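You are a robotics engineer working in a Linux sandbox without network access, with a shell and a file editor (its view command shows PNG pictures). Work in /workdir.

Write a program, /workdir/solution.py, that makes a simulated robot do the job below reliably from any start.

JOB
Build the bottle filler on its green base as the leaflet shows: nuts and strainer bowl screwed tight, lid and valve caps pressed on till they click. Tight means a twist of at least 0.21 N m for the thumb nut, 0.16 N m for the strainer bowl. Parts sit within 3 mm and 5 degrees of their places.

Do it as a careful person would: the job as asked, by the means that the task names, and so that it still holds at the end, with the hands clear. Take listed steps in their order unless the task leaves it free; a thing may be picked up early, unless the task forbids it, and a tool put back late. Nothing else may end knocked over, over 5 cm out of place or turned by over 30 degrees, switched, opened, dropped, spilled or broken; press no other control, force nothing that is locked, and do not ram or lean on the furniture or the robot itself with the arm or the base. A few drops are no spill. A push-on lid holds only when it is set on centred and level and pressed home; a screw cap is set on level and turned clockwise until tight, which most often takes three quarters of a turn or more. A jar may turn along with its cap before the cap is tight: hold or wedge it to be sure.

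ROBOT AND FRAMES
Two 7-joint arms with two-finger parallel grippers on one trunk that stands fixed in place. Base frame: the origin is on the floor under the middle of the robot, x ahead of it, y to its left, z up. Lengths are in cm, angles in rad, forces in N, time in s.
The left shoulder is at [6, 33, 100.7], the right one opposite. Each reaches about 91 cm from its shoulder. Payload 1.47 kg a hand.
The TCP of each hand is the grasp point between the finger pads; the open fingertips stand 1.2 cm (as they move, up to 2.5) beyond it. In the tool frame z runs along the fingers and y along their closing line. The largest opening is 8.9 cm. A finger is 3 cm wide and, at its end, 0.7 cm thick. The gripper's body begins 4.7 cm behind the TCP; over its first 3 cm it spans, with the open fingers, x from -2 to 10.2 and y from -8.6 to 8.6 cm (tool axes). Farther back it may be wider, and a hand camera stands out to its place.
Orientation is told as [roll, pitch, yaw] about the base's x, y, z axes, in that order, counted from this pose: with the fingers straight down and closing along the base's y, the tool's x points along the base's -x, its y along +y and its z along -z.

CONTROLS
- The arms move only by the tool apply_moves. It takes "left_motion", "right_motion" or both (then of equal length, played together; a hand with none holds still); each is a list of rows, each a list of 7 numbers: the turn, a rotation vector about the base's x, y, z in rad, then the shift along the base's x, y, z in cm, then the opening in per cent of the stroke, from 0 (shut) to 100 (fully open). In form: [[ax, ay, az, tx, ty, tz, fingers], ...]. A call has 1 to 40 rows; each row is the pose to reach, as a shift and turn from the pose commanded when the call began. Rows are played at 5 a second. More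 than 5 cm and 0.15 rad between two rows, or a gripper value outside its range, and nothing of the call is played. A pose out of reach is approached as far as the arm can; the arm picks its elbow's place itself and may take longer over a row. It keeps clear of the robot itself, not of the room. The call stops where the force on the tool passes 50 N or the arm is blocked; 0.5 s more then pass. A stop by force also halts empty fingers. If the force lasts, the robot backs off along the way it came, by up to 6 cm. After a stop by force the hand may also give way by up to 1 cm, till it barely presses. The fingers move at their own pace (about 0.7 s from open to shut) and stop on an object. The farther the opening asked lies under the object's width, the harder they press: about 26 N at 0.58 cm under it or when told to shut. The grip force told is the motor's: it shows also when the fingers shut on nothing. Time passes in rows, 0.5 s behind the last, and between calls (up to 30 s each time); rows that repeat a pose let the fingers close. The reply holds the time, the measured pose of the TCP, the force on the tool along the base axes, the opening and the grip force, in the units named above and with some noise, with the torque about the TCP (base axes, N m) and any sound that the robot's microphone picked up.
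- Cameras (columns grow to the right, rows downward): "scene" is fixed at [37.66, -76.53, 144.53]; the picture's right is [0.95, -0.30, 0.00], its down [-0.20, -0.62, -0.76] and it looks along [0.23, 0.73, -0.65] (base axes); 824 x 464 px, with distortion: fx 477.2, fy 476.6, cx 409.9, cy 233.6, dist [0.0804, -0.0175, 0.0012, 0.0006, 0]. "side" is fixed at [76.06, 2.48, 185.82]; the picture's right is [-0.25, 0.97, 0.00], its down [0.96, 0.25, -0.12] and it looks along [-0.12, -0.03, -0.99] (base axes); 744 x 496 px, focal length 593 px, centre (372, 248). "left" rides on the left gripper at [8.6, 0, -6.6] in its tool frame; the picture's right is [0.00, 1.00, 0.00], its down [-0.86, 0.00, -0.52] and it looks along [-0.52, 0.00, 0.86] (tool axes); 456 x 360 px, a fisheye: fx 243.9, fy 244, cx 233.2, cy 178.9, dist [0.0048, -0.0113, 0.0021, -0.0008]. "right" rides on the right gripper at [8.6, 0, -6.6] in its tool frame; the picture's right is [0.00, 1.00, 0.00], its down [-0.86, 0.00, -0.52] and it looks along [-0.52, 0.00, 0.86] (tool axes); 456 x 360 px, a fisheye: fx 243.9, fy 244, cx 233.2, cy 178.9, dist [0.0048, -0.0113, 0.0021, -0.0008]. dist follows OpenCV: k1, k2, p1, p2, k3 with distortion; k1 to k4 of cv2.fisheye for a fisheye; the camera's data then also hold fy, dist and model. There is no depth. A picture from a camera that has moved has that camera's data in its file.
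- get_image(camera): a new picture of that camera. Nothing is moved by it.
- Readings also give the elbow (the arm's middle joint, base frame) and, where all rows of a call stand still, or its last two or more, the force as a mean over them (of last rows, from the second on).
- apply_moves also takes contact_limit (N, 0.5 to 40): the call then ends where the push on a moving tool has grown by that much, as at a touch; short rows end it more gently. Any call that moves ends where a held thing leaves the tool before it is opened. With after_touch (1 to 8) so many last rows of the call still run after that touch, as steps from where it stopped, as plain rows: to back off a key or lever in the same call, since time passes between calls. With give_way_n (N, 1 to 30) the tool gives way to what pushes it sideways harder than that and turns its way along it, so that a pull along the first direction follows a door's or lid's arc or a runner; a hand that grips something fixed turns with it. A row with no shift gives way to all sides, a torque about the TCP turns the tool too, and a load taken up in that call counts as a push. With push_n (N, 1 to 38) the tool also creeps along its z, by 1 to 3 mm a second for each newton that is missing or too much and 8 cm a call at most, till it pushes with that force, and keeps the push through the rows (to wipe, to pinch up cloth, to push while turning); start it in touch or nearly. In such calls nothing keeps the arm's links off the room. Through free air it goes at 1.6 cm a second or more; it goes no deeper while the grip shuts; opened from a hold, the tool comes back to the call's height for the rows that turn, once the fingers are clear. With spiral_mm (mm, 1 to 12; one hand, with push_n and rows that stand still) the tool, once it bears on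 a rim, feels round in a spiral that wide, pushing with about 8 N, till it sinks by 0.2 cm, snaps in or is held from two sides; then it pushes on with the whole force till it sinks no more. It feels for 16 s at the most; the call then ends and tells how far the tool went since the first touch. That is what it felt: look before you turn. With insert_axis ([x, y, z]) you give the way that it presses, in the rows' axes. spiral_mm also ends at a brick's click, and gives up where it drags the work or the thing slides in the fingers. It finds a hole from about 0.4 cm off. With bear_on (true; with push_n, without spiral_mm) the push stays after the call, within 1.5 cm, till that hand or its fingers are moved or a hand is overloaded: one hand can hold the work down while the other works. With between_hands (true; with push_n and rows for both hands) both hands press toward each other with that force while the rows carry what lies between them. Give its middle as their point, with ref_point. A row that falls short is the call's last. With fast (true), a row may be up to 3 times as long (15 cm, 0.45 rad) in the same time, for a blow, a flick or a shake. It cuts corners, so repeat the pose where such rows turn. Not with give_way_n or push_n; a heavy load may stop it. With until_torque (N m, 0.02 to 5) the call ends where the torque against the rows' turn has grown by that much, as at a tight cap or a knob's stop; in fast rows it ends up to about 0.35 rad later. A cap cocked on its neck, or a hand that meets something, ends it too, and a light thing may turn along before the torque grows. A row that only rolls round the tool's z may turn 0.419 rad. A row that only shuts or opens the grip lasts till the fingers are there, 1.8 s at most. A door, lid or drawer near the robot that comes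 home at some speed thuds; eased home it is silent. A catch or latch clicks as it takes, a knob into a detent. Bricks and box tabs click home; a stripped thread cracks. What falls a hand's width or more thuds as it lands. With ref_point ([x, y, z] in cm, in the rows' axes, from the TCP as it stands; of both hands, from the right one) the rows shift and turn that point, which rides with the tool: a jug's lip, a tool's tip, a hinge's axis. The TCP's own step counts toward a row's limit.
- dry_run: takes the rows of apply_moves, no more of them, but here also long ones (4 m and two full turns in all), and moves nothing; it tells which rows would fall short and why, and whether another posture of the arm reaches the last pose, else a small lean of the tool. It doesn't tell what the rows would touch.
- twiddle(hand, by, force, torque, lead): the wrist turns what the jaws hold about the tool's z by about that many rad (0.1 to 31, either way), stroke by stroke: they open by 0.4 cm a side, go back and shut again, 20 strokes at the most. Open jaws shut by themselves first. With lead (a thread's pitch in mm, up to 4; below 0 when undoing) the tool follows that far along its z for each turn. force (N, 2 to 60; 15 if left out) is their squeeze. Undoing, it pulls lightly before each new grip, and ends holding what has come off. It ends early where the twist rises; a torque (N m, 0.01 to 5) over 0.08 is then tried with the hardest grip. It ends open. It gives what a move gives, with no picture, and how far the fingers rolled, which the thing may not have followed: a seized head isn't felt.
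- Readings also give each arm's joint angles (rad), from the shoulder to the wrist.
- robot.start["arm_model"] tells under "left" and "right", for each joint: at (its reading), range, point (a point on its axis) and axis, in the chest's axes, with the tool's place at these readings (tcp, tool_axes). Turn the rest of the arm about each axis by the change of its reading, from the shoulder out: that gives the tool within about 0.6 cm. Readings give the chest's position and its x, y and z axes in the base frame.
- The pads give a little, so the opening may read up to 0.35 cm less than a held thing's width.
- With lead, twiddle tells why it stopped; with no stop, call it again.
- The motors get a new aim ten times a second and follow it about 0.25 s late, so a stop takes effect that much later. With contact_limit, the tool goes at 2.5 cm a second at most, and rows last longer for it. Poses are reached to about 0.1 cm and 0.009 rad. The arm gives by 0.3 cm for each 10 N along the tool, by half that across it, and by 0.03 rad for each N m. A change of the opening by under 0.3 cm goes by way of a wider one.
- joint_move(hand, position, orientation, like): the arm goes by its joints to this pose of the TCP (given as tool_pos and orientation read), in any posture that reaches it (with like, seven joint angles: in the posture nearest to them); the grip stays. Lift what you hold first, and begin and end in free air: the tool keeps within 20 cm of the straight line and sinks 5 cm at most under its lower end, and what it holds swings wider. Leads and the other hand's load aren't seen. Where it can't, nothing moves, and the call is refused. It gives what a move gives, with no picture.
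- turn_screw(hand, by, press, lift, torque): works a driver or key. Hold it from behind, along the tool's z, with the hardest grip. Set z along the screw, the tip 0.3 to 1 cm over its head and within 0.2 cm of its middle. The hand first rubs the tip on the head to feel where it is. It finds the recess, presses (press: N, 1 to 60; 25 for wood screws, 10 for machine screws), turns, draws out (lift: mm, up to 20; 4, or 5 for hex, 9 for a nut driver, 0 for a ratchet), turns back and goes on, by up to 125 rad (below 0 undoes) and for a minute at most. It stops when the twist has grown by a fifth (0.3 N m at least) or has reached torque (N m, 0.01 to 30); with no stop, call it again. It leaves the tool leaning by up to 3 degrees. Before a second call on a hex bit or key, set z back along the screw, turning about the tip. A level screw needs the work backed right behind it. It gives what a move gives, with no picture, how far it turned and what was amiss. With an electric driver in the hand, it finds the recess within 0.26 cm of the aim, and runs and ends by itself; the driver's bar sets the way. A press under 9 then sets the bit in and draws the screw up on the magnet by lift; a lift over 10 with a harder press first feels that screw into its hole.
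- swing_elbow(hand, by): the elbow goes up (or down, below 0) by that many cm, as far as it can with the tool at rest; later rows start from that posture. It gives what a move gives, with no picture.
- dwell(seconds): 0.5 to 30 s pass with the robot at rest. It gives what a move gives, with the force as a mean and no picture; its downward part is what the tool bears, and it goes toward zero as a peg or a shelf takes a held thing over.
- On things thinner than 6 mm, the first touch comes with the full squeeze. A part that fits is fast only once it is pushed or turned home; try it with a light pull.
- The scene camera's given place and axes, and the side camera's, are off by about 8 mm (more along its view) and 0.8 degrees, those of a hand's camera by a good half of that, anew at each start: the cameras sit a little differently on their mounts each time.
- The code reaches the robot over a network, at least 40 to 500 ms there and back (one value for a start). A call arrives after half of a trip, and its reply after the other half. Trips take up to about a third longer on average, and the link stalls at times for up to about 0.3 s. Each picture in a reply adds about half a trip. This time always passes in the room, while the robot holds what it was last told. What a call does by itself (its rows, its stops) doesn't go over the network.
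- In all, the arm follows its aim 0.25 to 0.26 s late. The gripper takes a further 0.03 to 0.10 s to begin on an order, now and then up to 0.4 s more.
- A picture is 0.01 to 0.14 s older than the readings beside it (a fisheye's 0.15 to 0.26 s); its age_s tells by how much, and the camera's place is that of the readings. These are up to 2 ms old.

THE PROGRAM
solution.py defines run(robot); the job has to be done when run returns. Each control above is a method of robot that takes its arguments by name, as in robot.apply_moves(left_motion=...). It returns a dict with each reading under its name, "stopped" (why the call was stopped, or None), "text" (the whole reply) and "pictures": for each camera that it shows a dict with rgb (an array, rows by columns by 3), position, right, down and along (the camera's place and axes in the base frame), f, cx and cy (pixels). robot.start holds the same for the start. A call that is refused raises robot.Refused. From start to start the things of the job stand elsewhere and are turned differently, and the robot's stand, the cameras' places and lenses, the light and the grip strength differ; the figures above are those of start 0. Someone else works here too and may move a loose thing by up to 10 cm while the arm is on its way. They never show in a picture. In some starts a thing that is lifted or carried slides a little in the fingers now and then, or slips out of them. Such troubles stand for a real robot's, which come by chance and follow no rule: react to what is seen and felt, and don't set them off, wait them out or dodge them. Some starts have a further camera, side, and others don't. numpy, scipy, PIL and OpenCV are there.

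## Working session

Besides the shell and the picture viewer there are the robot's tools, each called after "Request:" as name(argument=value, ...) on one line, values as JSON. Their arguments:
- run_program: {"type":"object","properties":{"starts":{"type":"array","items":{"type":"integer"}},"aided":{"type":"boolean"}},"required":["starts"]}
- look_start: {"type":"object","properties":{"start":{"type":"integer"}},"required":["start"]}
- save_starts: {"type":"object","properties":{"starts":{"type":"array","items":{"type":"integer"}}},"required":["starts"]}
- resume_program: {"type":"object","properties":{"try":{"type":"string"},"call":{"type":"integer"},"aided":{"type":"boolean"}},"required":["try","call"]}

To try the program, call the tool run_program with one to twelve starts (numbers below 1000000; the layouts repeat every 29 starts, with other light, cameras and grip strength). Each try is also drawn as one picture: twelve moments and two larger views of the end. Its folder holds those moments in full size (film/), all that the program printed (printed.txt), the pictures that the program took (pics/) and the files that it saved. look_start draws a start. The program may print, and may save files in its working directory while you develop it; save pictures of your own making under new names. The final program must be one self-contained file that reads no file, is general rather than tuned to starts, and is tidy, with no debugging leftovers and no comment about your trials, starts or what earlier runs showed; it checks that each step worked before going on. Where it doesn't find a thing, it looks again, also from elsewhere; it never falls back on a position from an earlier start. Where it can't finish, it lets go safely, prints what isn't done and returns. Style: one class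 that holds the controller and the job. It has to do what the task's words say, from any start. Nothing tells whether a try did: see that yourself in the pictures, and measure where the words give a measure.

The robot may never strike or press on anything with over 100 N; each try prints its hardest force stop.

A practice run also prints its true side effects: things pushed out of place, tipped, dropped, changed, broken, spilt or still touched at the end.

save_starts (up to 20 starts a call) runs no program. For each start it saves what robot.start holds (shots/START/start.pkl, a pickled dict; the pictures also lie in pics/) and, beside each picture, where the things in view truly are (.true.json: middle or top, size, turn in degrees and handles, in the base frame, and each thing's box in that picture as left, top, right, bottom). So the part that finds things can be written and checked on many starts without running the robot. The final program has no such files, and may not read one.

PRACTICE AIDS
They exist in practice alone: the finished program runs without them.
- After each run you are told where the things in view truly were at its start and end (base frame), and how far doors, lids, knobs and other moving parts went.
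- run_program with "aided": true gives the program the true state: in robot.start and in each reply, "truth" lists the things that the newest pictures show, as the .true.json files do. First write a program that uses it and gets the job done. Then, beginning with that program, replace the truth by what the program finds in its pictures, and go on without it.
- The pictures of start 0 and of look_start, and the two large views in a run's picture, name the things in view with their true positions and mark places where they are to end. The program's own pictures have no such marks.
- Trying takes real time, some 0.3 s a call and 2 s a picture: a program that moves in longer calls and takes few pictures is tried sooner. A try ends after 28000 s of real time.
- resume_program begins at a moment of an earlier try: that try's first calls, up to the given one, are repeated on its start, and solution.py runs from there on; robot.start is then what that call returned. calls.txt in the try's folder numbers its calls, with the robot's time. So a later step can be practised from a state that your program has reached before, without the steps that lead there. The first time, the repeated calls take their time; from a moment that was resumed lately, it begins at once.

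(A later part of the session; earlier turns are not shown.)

View /workdir/v/a.png

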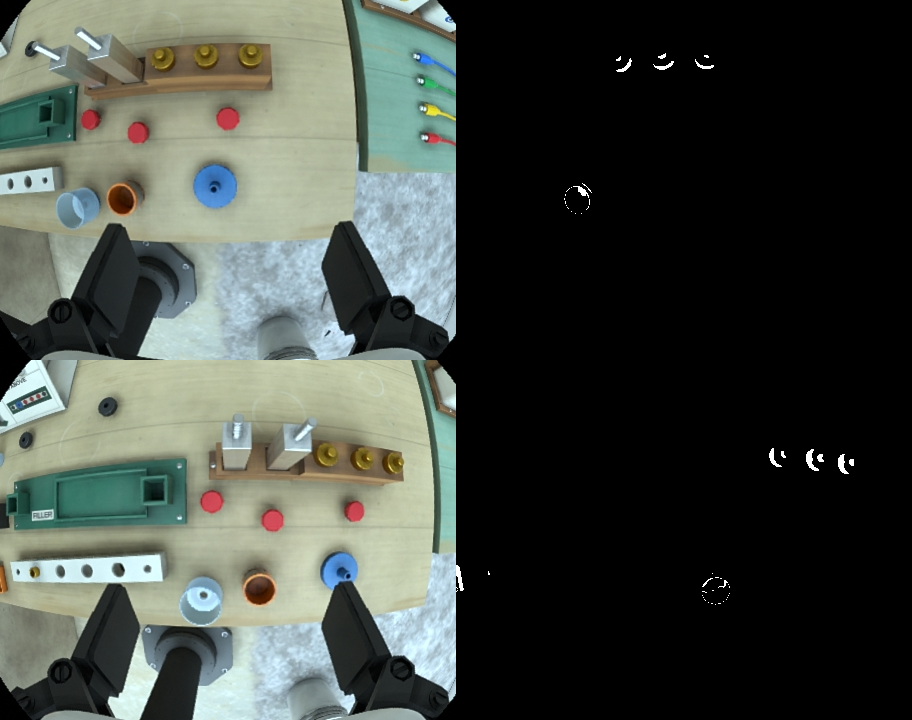

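```bash
cd /workdir; ls; wc -l src/*; cat src/a_head.py
```

```text
b1.py
b2.py
b3.py
b4.py
b5.py
b6.py
ba.py
build.py
c1.py
dev.py
e1.py
ev.py
geo.py
lib0.py
mock.py
mont.py
pics
q.py
runs
sh.py
shots
solution.py
src
start0
t1.py
t10.py
t2.py
t3.py
t4.py
t5.py
t6.py
t7.py
t8.py
t9.py
u1.py
u2.py
v
  291 src/a_head.py
  351 src/b_see.py
  269 src/c_move.py
  299 src/d_job.py
   81 src/z_dev.py
 1291 total
"""Builds the bottle filler on its green base, in the order of the leaflet.

The hand cameras are calibrated on the base. Parts are found by their colour and
measured by fitting their edges: on the bench, in the fingers and once in place.
Lengths are in cm; yaw, tilt and lean are in degrees.
"""
from functools import lru_cache, partial
from types import SimpleNamespace as Record

import cv2
import numpy as np
from scipy.ndimage import gaussian_filter1d
from scipy.optimize import least_squares
from scipy.spatial.transform import Rotation

HANDS = ("left", "right")
UP = np.array([0.0, 0.0, 1.0])
FINGERS_DOWN = np.diag([-1.0, 1.0, -1.0])
STROKE = 8.9
SPREAD = 1.5
FRONT = 50.5
SHOULDERS = {"left": (6.0, 33.0, 0.0), "right": (6.0, -33.0, 0.0)}


def frame(position=(0, 0, 0), turn=(0, 0, 0)):
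    """A pose from a position and turns about x, y and z."""
    pose = np.eye(4)
    pose[:3, :3] = Rotation.from_euler("xyz", turn, degrees=True).as_matrix()
    pose[:3, 3] = position
    return pose


def tool_frame(position, yaw, tilt=0.0, roll=0.0):
    """A hand's pose. With a tilt above 0 the fingers point toward the camera's side."""
    pose = frame(position, (roll, tilt, yaw))
    pose[:3, :3] = pose[:3, :3] @ FINGERS_DOWN
    return pose


def tool_angles(pose):
    roll, tilt, yaw = Rotation.from_matrix(pose[:3, :3] @ FINGERS_DOWN).as_euler("xyz", degrees=True)
    return np.array([yaw % 360, tilt, roll])


def nudge(step):
    """A pose from a shift and a rotation vector."""
    pose = np.eye(4)
    pose[:3, :3] = Rotation.from_rotvec(np.array(step[3:6], float)).as_matrix()
    pose[:3, 3] = step[:3]
    return pose


def shifted(pose, by):
    pose = pose.copy()
    pose[:3, 3] += by
    return pose


def place(pose, points):
    points = np.asarray(points)
    return (points.reshape(-1, 3) @ pose[:3, :3].T + pose[:3, 3]).reshape(points.shape)


def inverse(pose):
    return np.linalg.inv(pose)


def yaw_of(pose):
    return np.degrees(np.arctan2(pose[1, 0], pose[0, 0]))


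def lean_of(pose):
    return np.degrees(np.arccos(np.clip(pose[2, 2], -1, 1)))


def box(hx, hy, z0, z1, x=0.0, y=0.0):
    """A solid: middle, half sizes and whether it is round."""
    return x, y, (z0 + z1) / 2, hx, hy, (z1 - z0) / 2, False


def drum(radius, z0, z1, x=0.0, y=0.0):
    return x, y, (z0 + z1) / 2, radius, radius, (z1 - z0) / 2, True


def line(start, end, spacing=0.4):
    """Points along an edge, each with the edge's direction."""
    start, end = np.array(start, float), np.array(end, float)
    length = np.linalg.norm(end - start)
    count = max(2, int(length / spacing))
    points = start + (end - start) * ((np.arange(count) + 1) / (count + 1))[:, None]
    return np.hstack([points, np.tile((end - start) / length, (count, 1))])


def ring(radius, z, x=0.0, y=0.0, spacing=0.22):
    angle = np.linspace(0, 2 * np.pi, max(8, int(2 * np.pi * radius / spacing)), endpoint=False)
    cos, sin, zero = np.cos(angle), np.sin(angle), 0 * angle
    return np.column_stack([x + radius * cos, y + radius * sin, z + zero, -sin, cos, zero])


def oblong(hx, hy, z, x=0.0, y=0.0, spacing=0.4):
    corners = [(x + a * hx, y + b * hy, z) for a, b in ((1, 1), (-1, 1), (-1, -1), (1, -1))]
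    return np.vstack([line(corners[i - 1], corners[i], spacing) for i in range(4)])


def outline(solid, z, grow=0.0, spacing=1.0):
    x, y, _, hx, hy, _, is_round = solid
    if is_round:
        return ring(hx + grow, z, x, y, spacing)[:, :3]
    corners = [(x + a * (hx + grow), y + b * (hy + grow), z) for a in (-1, 1) for b in (-1, 1)]
    return np.vstack([corners, oblong(hx + grow, hy + grow, z, x, y, spacing)[:, :3]])


def skin(solid, spacing=1.2, grow=0.0):
    """Points on a solid's surface."""
    x, y, z, _, _, hz, _ = solid
    hz = max(hz + grow, 0.0)
    levels = np.linspace(z - hz, z + hz, 2 + int(2 * hz / spacing))
    return np.vstack([outline(solid, level, grow, spacing) for level in levels] + [[x, y, z - hz], [x, y, z + hz]])


@lru_cache(maxsize=None)
def hull(solid):
    return np.vstack([outline(solid, solid[2] + side * solid[5], 0.1, 2.0) for side in (-1, 1)])


def distance(solids, points):
    """How far each point lies outside the nearest solid; below 0 inside."""
    offset = np.abs(points[..., None, :] - solids[:, :3])
    radius = solids[:, 3] * solids[:, 6]
    ex, ey = offset[..., 0] - solids[:, 3] + radius, offset[..., 1] - solids[:, 4] + radius
    flat = np.hypot(np.maximum(ex, 0), np.maximum(ey, 0)) + np.minimum(np.maximum(ex, ey), 0) - radius
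    high = offset[..., 2] - solids[:, 5]
    return (np.hypot(np.maximum(flat, 0), np.maximum(high, 0)) + np.minimum(np.maximum(flat, high), 0)).min(-1)


def hidden(solids, eye, points, grow):
    """Whether a solid lies between each point and the eye."""
    ray = (eye - points)[:, None] + 1e-9
    start = points[:, None] - solids[:, :3]
    half = solids[:, 3:6] + grow
    first, second = (-half - start) / ray, (half - start) / ray
    enter, leave = np.minimum(first, second).max(-1), np.maximum(first, second).min(-1)
    a = (ray[..., :2] ** 2).sum(-1)
    b = (ray[..., :2] * start[..., :2]).sum(-1)
    root = np.sqrt(np.maximum(b * b - a * ((start[..., :2] ** 2).sum(-1) - half[:, 0] ** 2), 0))
    is_round = solids[:, 6] > 0
    enter = np.where(is_round, np.maximum(enter, (-b - root) / a), enter)
    leave = np.where(is_round, np.minimum(leave, (-b + root) / a), leave)
    return ((leave > np.maximum(enter, 0)) & (enter < 1)).any(1)


def fingertip(opening):
    """How far the fingertips stand beyond the TCP: the fingers swing on links."""
    return np.sqrt(5.5 ** 2 - (opening / 2 - 0.9) ** 2) - 3.0


def hand_solids(opening):
    """The fingers, body and camera of a hand, in its tool frame."""
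    tip, inner = fingertip(opening), opening / 2
    solids = []
    for side in (-1, 1):
        solids += [box(1.55, 0.37, tip - 4.0, tip, y=side * (inner + 0.37)),
                   box(1.0, 0.35, tip - 4.0, tip - 1.1, y=side * (inner + 1.0)),
                   box(1.5, 0.95, tip - 7.0, tip - 4.0, y=side * (inner + 1.0)),
                   box(0.9, 0.8, tip - 7.0, tip - 4.6, y=side * (inner + 2.5)),
                   box(0.8, 0.8, tip - 8.0, tip - 5.8, y=side * (inner + 3.9))]
    return solids + [box(2.7, 5.2, -9.0, -4.7, x=0.3), box(3.6, 5.0, -15.0, -9.0), drum(4.4, -28.0, -15.0),
                     box(1.3, 2.0, -12.0, -8.3, x=-4.3), box(1.9, 1.7, -10.0, -6.3, x=9.3)]


@lru_cache(maxsize=None)
def hand_shape(opening):
    solids = hand_solids(opening)
    return np.array(solids, float), np.vstack([skin(solid, 0.6 if solid[4] < 0.5 else 2.0) for solid in solids])


def between(start, end, pace, turn=0.13):
    """Evenly spaced tool poses up to end. The yaw never passes 0, where the wrist has its stop."""
    angles = tool_angles(start), tool_angles(end)
    shift = end[:3, 3] - start[:3, 3]
    count = int(max(np.linalg.norm(shift) / pace, np.radians(np.abs(angles[1] - angles[0]).sum()) / turn)) + 1
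    return [tool_frame(start[:3, 3] + share * shift, *(angles[0] + share * (angles[1] - angles[0])))
            for share in np.arange(1, count + 1) / count]


def step_to(start, end):
    """The rotation vector and the shift, along the base's axes, from one pose to another."""
    return np.r_[Rotation.from_matrix(end[:3, :3] @ start[:3, :3].T).as_rotvec(), end[:3, 3] - start[:3, 3]]


def stepped(pose, step):
    return shifted(frame(pose[:3, 3]) @ nudge([0, 0, 0, *step[:3]]) @ frame(-pose[:3, 3]) @ pose, step[3:])


def grasp_frame(width, low, yaw, tilt):
    """A tool pose whose pads, shut to this width, span the z axis with their low corner at the given height."""
    pose, tip = tool_frame((0, 0, 0), yaw, tilt), fingertip(width)
    across, *corners = place(pose, [(-0.8 * np.clip(tilt / 30, -1, 1), 0, tip), (-1.5, 0, tip), (1.5, 0, tip)])
    return shifted(pose, (-across[0], -across[1], low - min(corner[2] for corner in corners)))


def kind(name, colour, solids, edges, walls=(), patch=None, turns=(0,), leans=(0,), grip=(None, None, None)):
    """A sort of thing, with its origin under its middle and its length along y.

    edges and walls (radius, from, to) are what a camera sees of it; patch is the solid that shows its
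    colour; turns are the yaws at which it looks the same (None: all) and leans those at which it can
    rest. grip is the width that the fingers span, the height on it that they have to stay above, and
    the height at which it is pinched once it has fallen over.
    """
    patch = patch or solids[0]
    spacing, slack = max(0.8, max(patch[3:6]) / 6), max(0.2, patch[3] / 12)
    points = np.vstack([skin(solid, 1.5 * spacing) for solid in solids])
    return Record(name=name, colour=colour, solids=np.array(solids, float), edges=np.vstack(edges), walls=walls,
                  skin=points, middle=(points.max(0) + points.min(0)) / 2, half=np.ptp(points, axis=0) / 2,
                  core=skin(patch, spacing, -slack), height=points[:, 2].max(), turns=turns, leans=leans,
                  halo=np.array([outline(patch, patch[2] + side * patch[5], slack + 0.5, spacing) for side in (-1, 1)]),
                  width=grip[0], hold_above=grip[1], pinch=grip[2])


def resting(sort, lean):
    """The pose of a thing that rests at this lean on the plane z = 0."""
    pose = frame(turn=(0, lean, 0))
    if sort is LEAFLET:
        return shifted(pose, 0.6 * UP)
    return shifted(pose, (-place(pose, sort.core)[:, 0].mean(), 0, -place(pose, sort.skin)[:, 2].min()))


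def new_thing(sort, pose, sunk=0.0):
    """sunk is how deep it stands in its holder; missed, that it wasn't where it was last seen;
    trace, its edges as the camera saw them when it was gripped."""
    return Record(kind=sort, pose=pose, sunk=sunk, missed=False, built=sort.width is None, trace=None)


def new_seat(pose, depth=0.0, supports=(), hands=HANDS, tilts=range(0, 51, 5), slack=0.5):
    """Where a thing is to stand. depth is how far it goes in, and slack how high it may stop and still be in."""
    return Record(pose=pose, depth=depth, supports=supports, hands=hands, tilts=tilts, slack=slack)


SOCKETS = {"left": 13.5, "right": -13.5}
STATIONS = (-9.0, -3.5, 2.0)
INLET = 7.6
PLATE = 1.0

BASE = kind("base", "green",
            [box(4.5, 17, 0, PLATE), box(3.4, 8.45, PLATE, 1.55, y=-3.5)]
            + [box(1.8, 1.8, PLATE, 4.2, y=y) for y in SOCKETS.values()],
            [oblong(4.47, 16.97, 0.88, spacing=0.6), oblong(0.83, 2.83, PLATE, -2.18, 8.4, 0.3),
             oblong(3.37, 8.46, 1.48, y=-3.5, spacing=0.8), oblong(3.04, 8.03, 1.41, y=-3.5, spacing=0.8)]
            + [oblong(half, half, z, y=y) for y in SOCKETS.values() for half, z in ((1.79, 4.07), (1.39, 4.17))]
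            + [ring(0.33, PLATE, x, y) for x in (-3.51, 3.51) for y in (-16.09, 16.09)])
LEAFLET = kind("leaflet", "paper", [box(14.9, 20.8, -0.4, 0, x=14.9)], [oblong(14.9, 20.8, 0, x=14.9, spacing=0.8)],
               leans=(-60,))
RACK = kind("rack", "brown", [box(2.0, 7.4, 0, 7.0), box(2.0, 4.9, 0, 3.8, y=12.3)],
            [oblong(2.0, 7.4, 7.0), oblong(2.0, 4.9, 3.8, y=12.3)] + [ring(1.27, 8.3, y=y) for y in (-4.8, 0, 4.8)])
PAN = kind("drip pan", "orange", [box(2.8, 7.8, 0, 1.8)],
           [oblong(2.8, 7.83, 1.65), oblong(2.52, 7.52, 1.7, spacing=0.6)], turns=(0, 180), grip=(5.6, 0.85, 1.3))
NEST = kind("bottle nest", "dark", [box(2.4, 7.4, 0, 2.8)],
            [oblong(2.39, 7.38, 2.72), oblong(2.39, 7.38, 0.03)]
            + [ring(1.7, 2.8, y=y, spacing=0.35) for y in (-5.5, 0, 5.5)], turns=(0, 180), grip=(4.8, 1.7, 2.2))
BOTTLE = kind("bottle", "pale", [drum(1.5, 0, 5.4), drum(1.15, 5.4, 6.6), drum(0.92, 6.6, 8.2)],
              [ring(1.44, 0.15), ring(1.49, 3.05), ring(1.5, 5.1), ring(0.9, 8.2)],
              walls=[(1.5, 0.4, 5.2), (0.92, 7.0, 8.1)], turns=None, leans=(0, 90), grip=(3.0, 3.0, 4.0))
COLUMN = kind("column", "white", [box(1.25, 1.25, 0, 13), drum(0.4, 13, 17)],
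              [oblong(1.23, 1.23, 12.95, spacing=0.25), ring(0.36, 16.9)]
              + [line((x, y, 0), (x, y, 13), 0.6) for x in (-1.23, 1.23) for y in (-1.23, 1.23)],
              walls=[(0.4, 13.2, 16.8)], turns=(0, 90, 180, 270), leans=(0, 90), grip=(2.5, 10.6, 7.0))
MANIFOLD = kind("manifold", "white", [box(1.8, 15.5, 0, 2.55), drum(0.85, 2.55, 3.8, y=INLET)],
                [oblong(1.82, 15.52, 2.52, spacing=0.6), ring(0.56, 3.75, y=INLET), ring(0.85, 3.7, y=INLET)]
                + [ring(0.55, 2.55, y=y) for y in SOCKETS.values()] + [ring(1.02, 2.55, y=y) for y in STATIONS],
                patch=box(1.8, 15.5, 2.3, 2.55), grip=(3.6, 0.35, 1.5))
NUT = kind("thumb nut", "dark", [drum(1.52, 0.5, 1.7), drum(1.15, 0, 0.5)],
           [ring(1.48, 1.58), ring(0.36, 1.66), ring(1.5, 0.55), ring(1.14, 0.02)],
           walls=[(1.52, 0.6, 1.5)], turns=None, leans=(0, 90, 180), grip=(3.05, 0.3, 1.1))
BOWL = kind("strainer bowl", "pale", [drum(2.6, 1.4, 5.9), drum(1.9, 0, 1.4)],
            [ring(2.6, 5.85), ring(2.38, 5.9), ring(2.52, 1.42), ring(1.9, 0.05)], walls=[(2.6, 1.8, 5.7)],
            turns=None, leans=(0, 90, 180), grip=(5.2, 2.4, 3.5))
STRAINER = kind("strainer", "orange", [drum(2.2, 0, 3.8)], [ring(2.17, 3.72), ring(1.87, 3.78), ring(2.2, 3.15)],
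                walls=[(2.15, 0.4, 3.4)], patch=drum(2.2, 3.5, 3.8), turns=None, leans=(0, 90, 180),
                grip=(4.4, 2.7, 2.4))
LID = kind("lid", "blue", [drum(2.87, 0, 1.3), drum(0.6, 1.3, 3.6)],
           [ring(2.85, 1.22), ring(2.87, 0.03), ring(0.31, 3.6), ring(0.75, 1.3)],
           walls=[(2.87, 0.1, 1.1), (0.56, 1.6, 3.4)], turns=None, leans=(0, 135), grip=(5.74, 0.25, 0.65))
SPOUT = kind("spout", "brass", [drum(1.3, 6.0, 7.4), drum(0.5, 7.4, 8.6), drum(0.9, 3.2, 6.0), drum(0.4, 0, 3.2)],
             [ring(1.26, 7.33), ring(0.47, 8.45), ring(1.3, 6.05)], walls=[(1.3, 6.1, 7.2), (0.5, 7.5, 8.4)],
             turns=None, leans=(0, 81.5), grip=(2.6, 6.25, 6.7))
CAP = kind("valve cap", "red", [drum(1.48, 0.6, 2.0), drum(1.1, 0, 0.6)],
           [ring(1.46, 1.8), ring(1.46, 0.65), ring(1.05, 0.02)], walls=[(1.47, 0.7, 1.7)],
           turns=None, leans=(0, 90, 180), grip=(2.95, 0.5, 1.3))

LOOSE = [(PAN, 1), (NEST, 1), (MANIFOLD, 1), (BOWL, 1), (LID, 1), (STRAINER, 1), (BOTTLE, 3), (NUT, 2), (CAP, 3)]
RACK_SLOTS = [(COLUMN, (0, y, 0.6), 3.2) for y in (9.8, 15.0)] + [(SPOUT, (0, y, 1.0), 6.0) for y in (-4.8, 0, 4.8)]
```

```bash
cd /workdir; cat src/b_see.py
```

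```text
class BottleFiller:
    """Sees, moves the arms and does the job."""

    def __init__(self, robot):
        self.robot = robot
        self.reading = robot.start
        self.random = np.random.default_rng(0)
        self.bench = 74.0
        self.region = (48, 98, -58, 56)
        self.things = []
        self.base = None
        self.done = 0
        self.mount_error = {hand: np.eye(4) for hand in HANDS}
        self.arm_error = {hand: np.zeros(3) for hand in HANDS}
        self.mount = {hand: inverse(self.measured(hand)) @ self.camera_pose(robot.start["pictures"][hand])
                      for hand in HANDS}
        self.aim = {hand: self.measured(hand) for hand in HANDS}
        self.samples = {hand: 1 for hand in HANDS}
        self.shoulder = {hand: np.add(robot.start["chest position"], SHOULDERS[hand]) for hand in HANDS}
        self.opening = {hand: STROKE for hand in HANDS}
        self.held = None

    # ---------------------------------------------------------------- pictures

    def measured(self, hand):
        roll, tilt, yaw = np.degrees(self.reading[hand + "_orientation"])
        return tool_frame(self.reading[hand + "_tool_pos"] + self.arm_error[hand], yaw, tilt, roll)

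    @staticmethod
    def camera_pose(picture):
        axes = np.array([picture["right"], picture["down"], picture["along"]]).T
        return nudge([*picture["position"], *Rotation.from_matrix(axes).as_rotvec()])

    def look(self, hand):
        picture = self.robot.get_image(camera=hand)["pictures"][hand]
        return self.make_view(hand, picture, self.reading[hand + "_grip_width"])

    def make_view(self, hand, picture, opening):
        rgb = np.asarray(picture["rgb"], np.float32)
        rows, columns = np.indices(rgb.shape[:2])
        lit = np.hypot(columns - picture["cx"], rows - picture["cy"]) < 0.95 * picture["f"]
        lit[:4] = lit[-4:] = lit[:, :4] = lit[:, -4:] = False
        told = self.camera_pose(picture)
        return Record(hand=hand, lens=picture, told=told, lit=lit,
                      fingers=np.array(hand_solids(opening)[:11], float), colours=self.sort_colours(rgb),
                      tone=cv2.GaussianBlur(np.sqrt(rgb * 255), (0, 0), 0.6))

    @staticmethod
    def sort_colours(rgb):
        """Masks of the parts' colours, judged against the bench's wood so that the light doesn't matter."""
        rgb = cv2.GaussianBlur(rgb, (0, 0), 0.7) + 6
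        r, g, b = rgb.transpose(2, 0, 1)
        wood = (r > 1.03 * g) & (r < 1.4 * g) & (g > 1.15 * b) & (g < 1.6 * b) & (r > 60)
        ratio = np.log(rgb / np.median(rgb[wood if wood.sum() > 500 else r > 0], axis=0))
        light, red, blue = ratio.mean(2), ratio[..., 0] - ratio[..., 1], ratio[..., 2] - ratio[..., 1]
        white = (light > 0.02) & (blue > 0.07) & (red > -0.2) & (red < -0.02)
        return {"red": (red > 0.4) & (blue > 0.0),
                "orange": (red > 0.24) & (blue < -0.02) & (red > -0.45 * blue),
                "brass": (blue < -0.35) & (red < -0.45 * blue),
                "brown": (red > 0.08) & (red < 0.4) & (blue < -0.05) & (light < -0.1),
                "green": (red < -0.24) & (blue < 0.18),
                "blue": (red < -0.3) & (blue > 0.45),
                "pale": (red < -0.13) & (blue > 0.17) & (blue < 0.52) & (light > -0.6),
                "dark": (light < -0.33) & (np.abs(red + 0.08) < 0.14) & ((blue > 0.05) | (light < -1.1)),
                "white": white,
                "paper": cv2.morphologyEx(white.astype(np.uint8), cv2.MORPH_CLOSE, np.ones((15, 15))) > 0}

    def eye(self, view):
        return shifted(view.told, self.arm_error[view.hand]) @ self.mount_error[view.hand]

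    def tool(self, view):
        """Where the hand was when its camera took the picture."""
        return shifted(view.told, self.arm_error[view.hand]) @ inverse(self.mount[view.hand])

    def project(self, view, points, eye=None):
        x, y, z = np.moveaxis(place(inverse(self.eye(view) if eye is None else eye), points), -1, 0)
        across = np.sqrt(x * x + y * y) + 1e-9
        angle = np.arctan2(across, z)
        lens, square = view.lens, np.minimum(angle, 1.3) ** 2
        k1, k2, k3, k4 = lens["dist"]
        bent = angle * (1 + square * (k1 + square * (k2 + square * (k3 + square * k4)))) / across
        return np.stack([lens["f"] * x * bent + lens["cx"], lens["fy"] * y * bent + lens["cy"]], -1)

    @staticmethod
    def pick_pixels(mask, pixels):
        pixels = np.rint(pixels).astype(int)
        return mask[np.clip(pixels[..., 1], 0, mask.shape[0] - 1), np.clip(pixels[..., 0], 0, mask.shape[1] - 1)]

    def in_sight(self, view, points, of=None):
        """Which points the camera sees past the fingers and past all things but the given one."""
        eye = self.eye(view)[:3, 3]
        seen = self.pick_pixels(view.lit, self.project(view, points))
        blocks = [(view.fingers, self.tool(view), 0.12)]
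        blocks += [(thing.kind.solids, thing.pose, -0.05) for thing in self.things
                   if thing is not of and not thing.missed]
        for solids, pose, grow in blocks:
            back = inverse(pose)
            seen &= ~hidden(solids, place(back, eye), place(back, points), grow)
        return seen

    # ---------------------------------------------------------------- measuring by edges

    def visible_edges(self, view, thing, pose):
        """The thing's edges and outlines that this view shows, in the thing's frame."""
        if thing.trace is not None:
            return thing.trace
        eye = place(inverse(pose), self.eye(view)[:3, 3])
        edges, away = [thing.kind.edges], np.hypot(eye[0], eye[1])
        for radius, z0, z1 in thing.kind.walls:
            for side in (-1, 1) if away > 1.5 * radius else ():
                angle = np.arctan2(eye[1], eye[0]) + side * np.arccos(radius / away)
                x, y = radius * np.cos(angle), radius * np.sin(angle)
                edges.append(line((x, y, z0), (x, y, z1), 0.25))
        edges = np.vstack(edges)
        shown = ~hidden(thing.kind.solids, eye, edges[:, :3], -0.16)
        return edges[shown & self.in_sight(view, place(pose, edges[:, :3]), thing)]

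    def edge_profiles(self, view, edges, pose, reach):
        """The picture's contrast across each edge point, in half pixels out to reach on both sides."""
        pixels = self.project(view, place(pose, edges[:, :3]))
        along = self.project(view, place(pose, edges[:, :3] + 0.02 * edges[:, 3:])) - pixels
        along /= np.linalg.norm(along, axis=1, keepdims=True) + 1e-9
        across = along[:, ::-1] * (-1, 1)
        steps = np.arange(-2 * reach - 1, 2 * reach + 2) / 2
        tone = 0
        for side in (-1, 0, 1):
            at = ((pixels + side * along)[:, None] + across[:, None] * steps[:, None]).astype(np.float32)
            tone = tone + cv2.remap(view.tone, at[..., 0], at[..., 1], cv2.INTER_LINEAR) / 3
        return pixels, across, np.linalg.norm(tone[:, 2:] - tone[:, :-2], axis=2)

    def match_edges(self, view, edges, pose, reach):
        """The nearest clear edge of the picture for each point: pixel, normal and whether there is one."""
        pixels, across, contrast = self.edge_profiles(view, edges, pose, reach)
        steps = np.arange(-2 * reach + 1, 2 * reach) / 2
        before, here, after = contrast[:, :-2], contrast[:, 1:-1], contrast[:, 2:]
        peaks = here * (here >= np.maximum(before, after)) * (here > 3) * np.exp(-1.4 * (steps / reach) ** 2)
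        best = np.arange(len(edges)), peaks.argmax(1)
        bend = before[best] - 2 * here[best] + after[best] - 1e-9
        offset = steps[best[1]] + np.clip(0.25 * (before[best] - after[best]) / bend, -0.5, 0.5)
        return pixels + across * offset[:, None], across, peaks.max(1) > 0

    def fit(self, views, thing, doubt, axes=None, start=None):
        """Fits a thing's edges to pictures. doubt says how far it may have shifted and turned along
        the axes (the base's, at the thing's middle, unless given). Returns the pose and the share of
        its edge points that agree."""
        start = thing.pose if start is None else start
        axes = frame(place(start, thing.kind.solids[0, :3])) if axes is None else axes
        free = np.diag(doubt)[np.flatnonzero(doubt)]
        local = inverse(axes) @ start

        def posed(amounts):
            return axes @ nudge(amounts @ free) @ local

        def gather(measure, reach):
            parts = [measure(view, edges, posed(amounts), reach) for view, edges in seen]
            return [np.concatenate(part) for part in zip(*parts)]

        def slopes():
            poses = [posed(amounts + step) for step in np.vstack([0 * amounts, 0.01 * np.eye(len(free))])]
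            pixels = np.hstack([self.project(view, [place(pose, edges[:, :3]) for pose in poses])
                                for view, edges in seen])
            return ((pixels[1:] - pixels[0]) * across).sum(2).T / 0.01, pixels[0]

        amounts = np.zeros(len(free))
        for scale in (1.0, 0.4, 0.15):
            seen = [(view, self.visible_edges(view, thing, posed(amounts))) for view in views]
            seen = [(view, edges) for view, edges in seen if len(edges) >= 12]
            if not seen:
                return Record(pose=start, agree=0.0, count=0)
            _, across, contrast = gather(self.edge_profiles, 24)
            slope, _ = slopes()
            blur = max(0.6, scale * np.median(np.linalg.norm(slope, axis=1)) / 5)
            contrast = gaussian_filter1d(contrast / (contrast + 15), 2 * blur, axis=1)
            trials = scale * self.random.normal(size=(300 * len(free), len(free)))
            trials[0] = 0
            steps = np.clip(np.rint(48 + 2 * trials @ slope.T).astype(int), 0, 96)
            score = contrast[np.arange(len(slope)), steps].mean(1) - 0.003 * ((amounts + trials) ** 2).sum(1)
            amounts = amounts + trials[score.argmax()]
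        for reach in (3, 2, 2):
            found, across, good = gather(self.match_edges, reach)
            for _ in range(3):
                slope, pixels = slopes()
                miss = ((found - pixels) * across).sum(1)
                weight = good / (1 + (miss / 0.7) ** 2)
                normal = slope.T @ (slope * weight[:, None]) + np.eye(len(free))
                amounts = amounts + np.linalg.solve(normal, slope.T @ (weight * miss) - amounts)
        return Record(pose=posed(amounts), agree=np.mean(good & (np.abs(miss) < 1.1)), count=len(miss))

    def fit_standing(self, views, thing):
        """Fits a thing that keeps its height and its lean."""
        size, turn = max(0.35, thing.kind.solids[0, 4] / 25), 0.03 * (thing.kind.turns is not None)
        if thing.kind.width and 10 < lean_of(thing.pose) < 170:
            size, turn = 0.5, 0.1
        doubt = np.array([size, size, 0, 0, 0, turn])
        return self.fit(views, thing, doubt, start=self.fit(views, thing, doubt).pose)

    def traced(self, view, thing, pose):
        """The edges that this view shows of the thing near the pose, just where it shows them."""
        edges = self.visible_edges(view, thing, pose)
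        found, across, good = self.match_edges(view, edges, pose, 2)
        points, along = place(pose, edges[:, :3]), edges[:, 3:] @ pose[:3, :3].T
        sideways = np.cross(along, points - self.eye(view)[:3, 3])
        sideways /= np.linalg.norm(sideways, axis=1, keepdims=True)
        pixels = self.project(view, points)
        rate = ((self.project(view, points + 0.01 * sideways) - pixels) * across).sum(1) / 0.01
        points += sideways * (((found - pixels) * across).sum(1) / rate)[:, None]
        return np.hstack([place(inverse(thing.pose), points), along @ thing.pose[:3, :3]])[good]

    def colour_share(self, view, thing, pose):
        """How much of the thing's patch has its colour in this view; None if the view hardly shows it."""
        core = place(pose, thing.kind.core)
        shown = self.in_sight(view, core, thing)
        if shown.mean() < 0.5:
            return None
        return self.pick_pixels(view.colours[thing.kind.colour], self.project(view, core[shown])).mean()

    # ---------------------------------------------------------------- finding by colour

    def open_pixels(self, view):
        """The pixels that show neither the fingers nor a known thing."""
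        covers = [(view.fingers, self.tool(view))]
        covers += [(thing.kind.solids, thing.pose) for thing in self.things if not thing.missed]
        mask = view.lit.astype(np.uint8)
        for solids, pose in covers:
            for solid in solids:
                pixels = self.project(view, place(pose, hull(tuple(solid))))
                if self.pick_pixels(view.lit, pixels).any():
                    cv2.fillConvexPoly(mask, cv2.convexHull(np.rint(pixels).astype(np.int32)), 0)
        return mask > 0

    def spots(self, views, sort, rest, yaws):
        """Poses on the bench where the views show a patch of this sort's colour and size, best first."""
        step = max(0.3, sort.solids[0, 4] / 25)
        near, far, right, left = self.region
        near += 24 * (sort is LEAFLET)
        grid = np.mgrid[near:far:step, right:left:step, self.bench:self.bench + 0.5].reshape(3, -1).T
        core, halo = place(rest, sort.core), place(rest, sort.halo)
        middle = core[core[:, 2] < core[:, 2].min() + 9].mean(0)
        masks = [self.open_pixels(view) for view in views]
        masks = [(view, clear, view.colours[sort.colour] & clear) for view, clear in zip(views, masks)]
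        votes = [self.pick_pixels(cv2.blur(colour.astype(np.float32), (15, 15)), self.project(view, grid + middle))
                 for view, _, colour in masks]
        grid = grid[np.argsort(-np.sum(votes, 0))[:min(4000, (np.max(votes, 0) > 0.25).sum())]]
        if not len(grid):
            return []

        def score(at, yaw, thin=1):
            turn = frame(turn=(0, 0, yaw))
            inner, outer = at[:, None] + place(turn, core[::thin]), at[:, None, None] + place(turn, halo[:, ::thin])
            hits = total = most = 0
            for view, clear, colour in masks:
                inside, around = self.project(view, inner), self.project(view, outer)
                shown = self.pick_pixels(clear, inside).mean(1)
                weight = shown / np.linalg.norm(at - self.eye(view)[:3, 3], axis=1) ** 4
                spill = self.pick_pixels(colour, around).all(1).mean(1)
                hits = hits + weight * (self.pick_pixels(colour, inside).mean(1) - spill)
                total, most = total + weight * shown, np.maximum(most, shown)
            return hits / (total + 1e-12) * np.minimum(1, most / (0.4 if sort is LEAFLET else 0.7))

        rough = np.array([score(grid, yaw, len(core) // 12 | 1) for yaw in yaws[::2]])
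        turns, rough = np.array(yaws[::2])[rough.argmax(0)], rough.max(0)
        found = []
        while rough.max() > 0.4 and len(found) < 6:
            best = rough.argmax()
            close = np.linalg.norm(grid - grid[best], axis=1) < max(1.6 * sort.solids[0, 3], 0.5 * sort.solids[0, 4])
            at = grid[close][np.argsort(-rough[close])[:80]]
            tried = [yaw for yaw in yaws if abs(yaw - turns[best]) < 7]
            fine = np.array([score(at, yaw) for yaw in tried])
            row = fine.max(1).argmax()
            found.append((fine.max(), frame(at[fine[row] > fine.max() - 0.02].mean(0), (0, 0, tried[row]))))
            rough[close] = 0
        return sorted(found, key=lambda spot: -spot[0])

    def candidates(self, views, sort, lean, count):
        """The likeliest poses of such things resting at this lean, each with a score from colour and edges."""
        rest = resting(sort, lean)
        if sort.turns is None:
            yaws = (0,) if lean % 180 == 0 else np.arange(0, 360 if lean > 90 else 180, 6)
        else:
            yaws = np.arange(-33, 34, 3) if sort.width is None else np.arange(-90, 90, 3)
        found = []
        for score, spot in self.spots(views, sort, rest, yaws)[:count]:
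            if score < 0.45:
                break
            nearest = sorted(views, key=lambda view: np.linalg.norm(self.eye(view)[:2, 3] - spot[:2, 3]))[:3]
            for turn in (0, 180) if sort is MANIFOLD or 0 < lean <= 90 else (0,):
                result = self.fit_standing(nearest, new_thing(sort, spot @ frame(turn=(0, 0, turn)) @ rest))
                self.note("candidate", sort.name, score, result)
                if result.agree > 0.4 and score + result.agree > 1.1:
                    found.append((score + 2 * result.agree + 0.1 * (lean == 0), result.pose))
        return found

    def find(self, views, sort, count, fallen=False):
        """Adds things of this sort from the views until count of them are known. Says whether they are."""
        def wanted():
            return count - sum(not thing.missed for thing in self.all_of(sort))

        leans = () if wanted() <= 0 else sort.leans if fallen else sort.leans[:1]
        found = sum((self.candidates(views, sort, lean, wanted() + 1) for lean in leans), [])
        for _, pose in sorted(found, key=lambda candidate: -candidate[0]):
            inside = place(pose, np.vstack([sort.core, sort.solids[:, :3]]))
            if wanted() > 0 and all(distance(other.kind.solids, place(inverse(other.pose), inside)).min() > -0.3
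                                    for other in self.things if not other.missed):
                self.adopt(new_thing(sort, pose))
        return wanted() <= 0

    def all_of(self, sort, built=None):
        return [thing for thing in self.things if thing.kind is sort and built in (None, thing.built)]

    def adopt(self, found):
        """A find takes the place of the nearest thing of its sort that was missed, or is a new thing."""
        missed = [thing for thing in self.things if thing.kind is found.kind and thing.missed]
        if missed:
            thing = min(missed, key=lambda thing: np.linalg.norm(thing.pose[:3, 3] - found.pose[:3, 3]))
            thing.pose, thing.missed, thing.sunk, thing.built = found.pose, False, 0.0, False
        else:
            self.things.append(found)

    # ---------------------------------------------------------------- calibration

    def calibrate(self, views):
        """Finds the base's pose, how each camera really sits on its hand, and how far the arms disagree."""
        base, matches = self.base, []
        for view in views:
            result = self.fit([view], base, np.array([0.7, 0.7, 0.7, 0, 0, 0.01]))
            result = self.fit([view], base, np.array([0.2, 0.2, 0.3, 0.01, 0.01, 0.01]), start=result.pose)
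            self.note('view', view.hand, result)
            if result.agree > 0.5 and result.count > 60:
                edges = self.visible_edges(view, base, result.pose)
                matches.append((view, edges, *self.match_edges(view, edges, result.pose, 2)))

        def misses(values):
            base.pose = frame(values[:3], (0, 0, values[3]))
            self.mount_error = dict(zip(HANDS, (nudge(values[4:10]), nudge(values[10:16]))))
            self.arm_error = dict(zip(HANDS, (values[16:], -values[16:])))
            parts = [values[4:] / ([1.0, 1.0, 1.0, 0.02, 0.02, 0.02] * 2 + [0.3] * 3)]
            for view, edges, found, across, good in matches:
                parts.append(((self.project(view, place(base.pose, edges[:, :3])) - found) * across).sum(1)[good])
            return np.concatenate(parts)

        values = np.array([*base.pose[:3, 3], yaw_of(base.pose)] + [0.0] * 15)
        sizes = [1.0] * 4 + [1.0, 1.0, 1.0, 0.02, 0.02, 0.02] * 2 + [1.0] * 3
        for scale in (3.0, 0.6, 0.5, 0.5):
            values = least_squares(misses, values, loss="cauchy", f_scale=scale, x_scale=sizes).x
            misses(values)
            matches = [(view, edges, *self.match_edges(view, edges, base.pose, 2)) for view, edges, *_ in matches]
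        self.bench = values[2]
        self.note('calibration', values, np.median(np.abs(misses(values))))
        return all(sum(match[0].hand == hand for match in matches) >= 3 for hand in HANDS)
```

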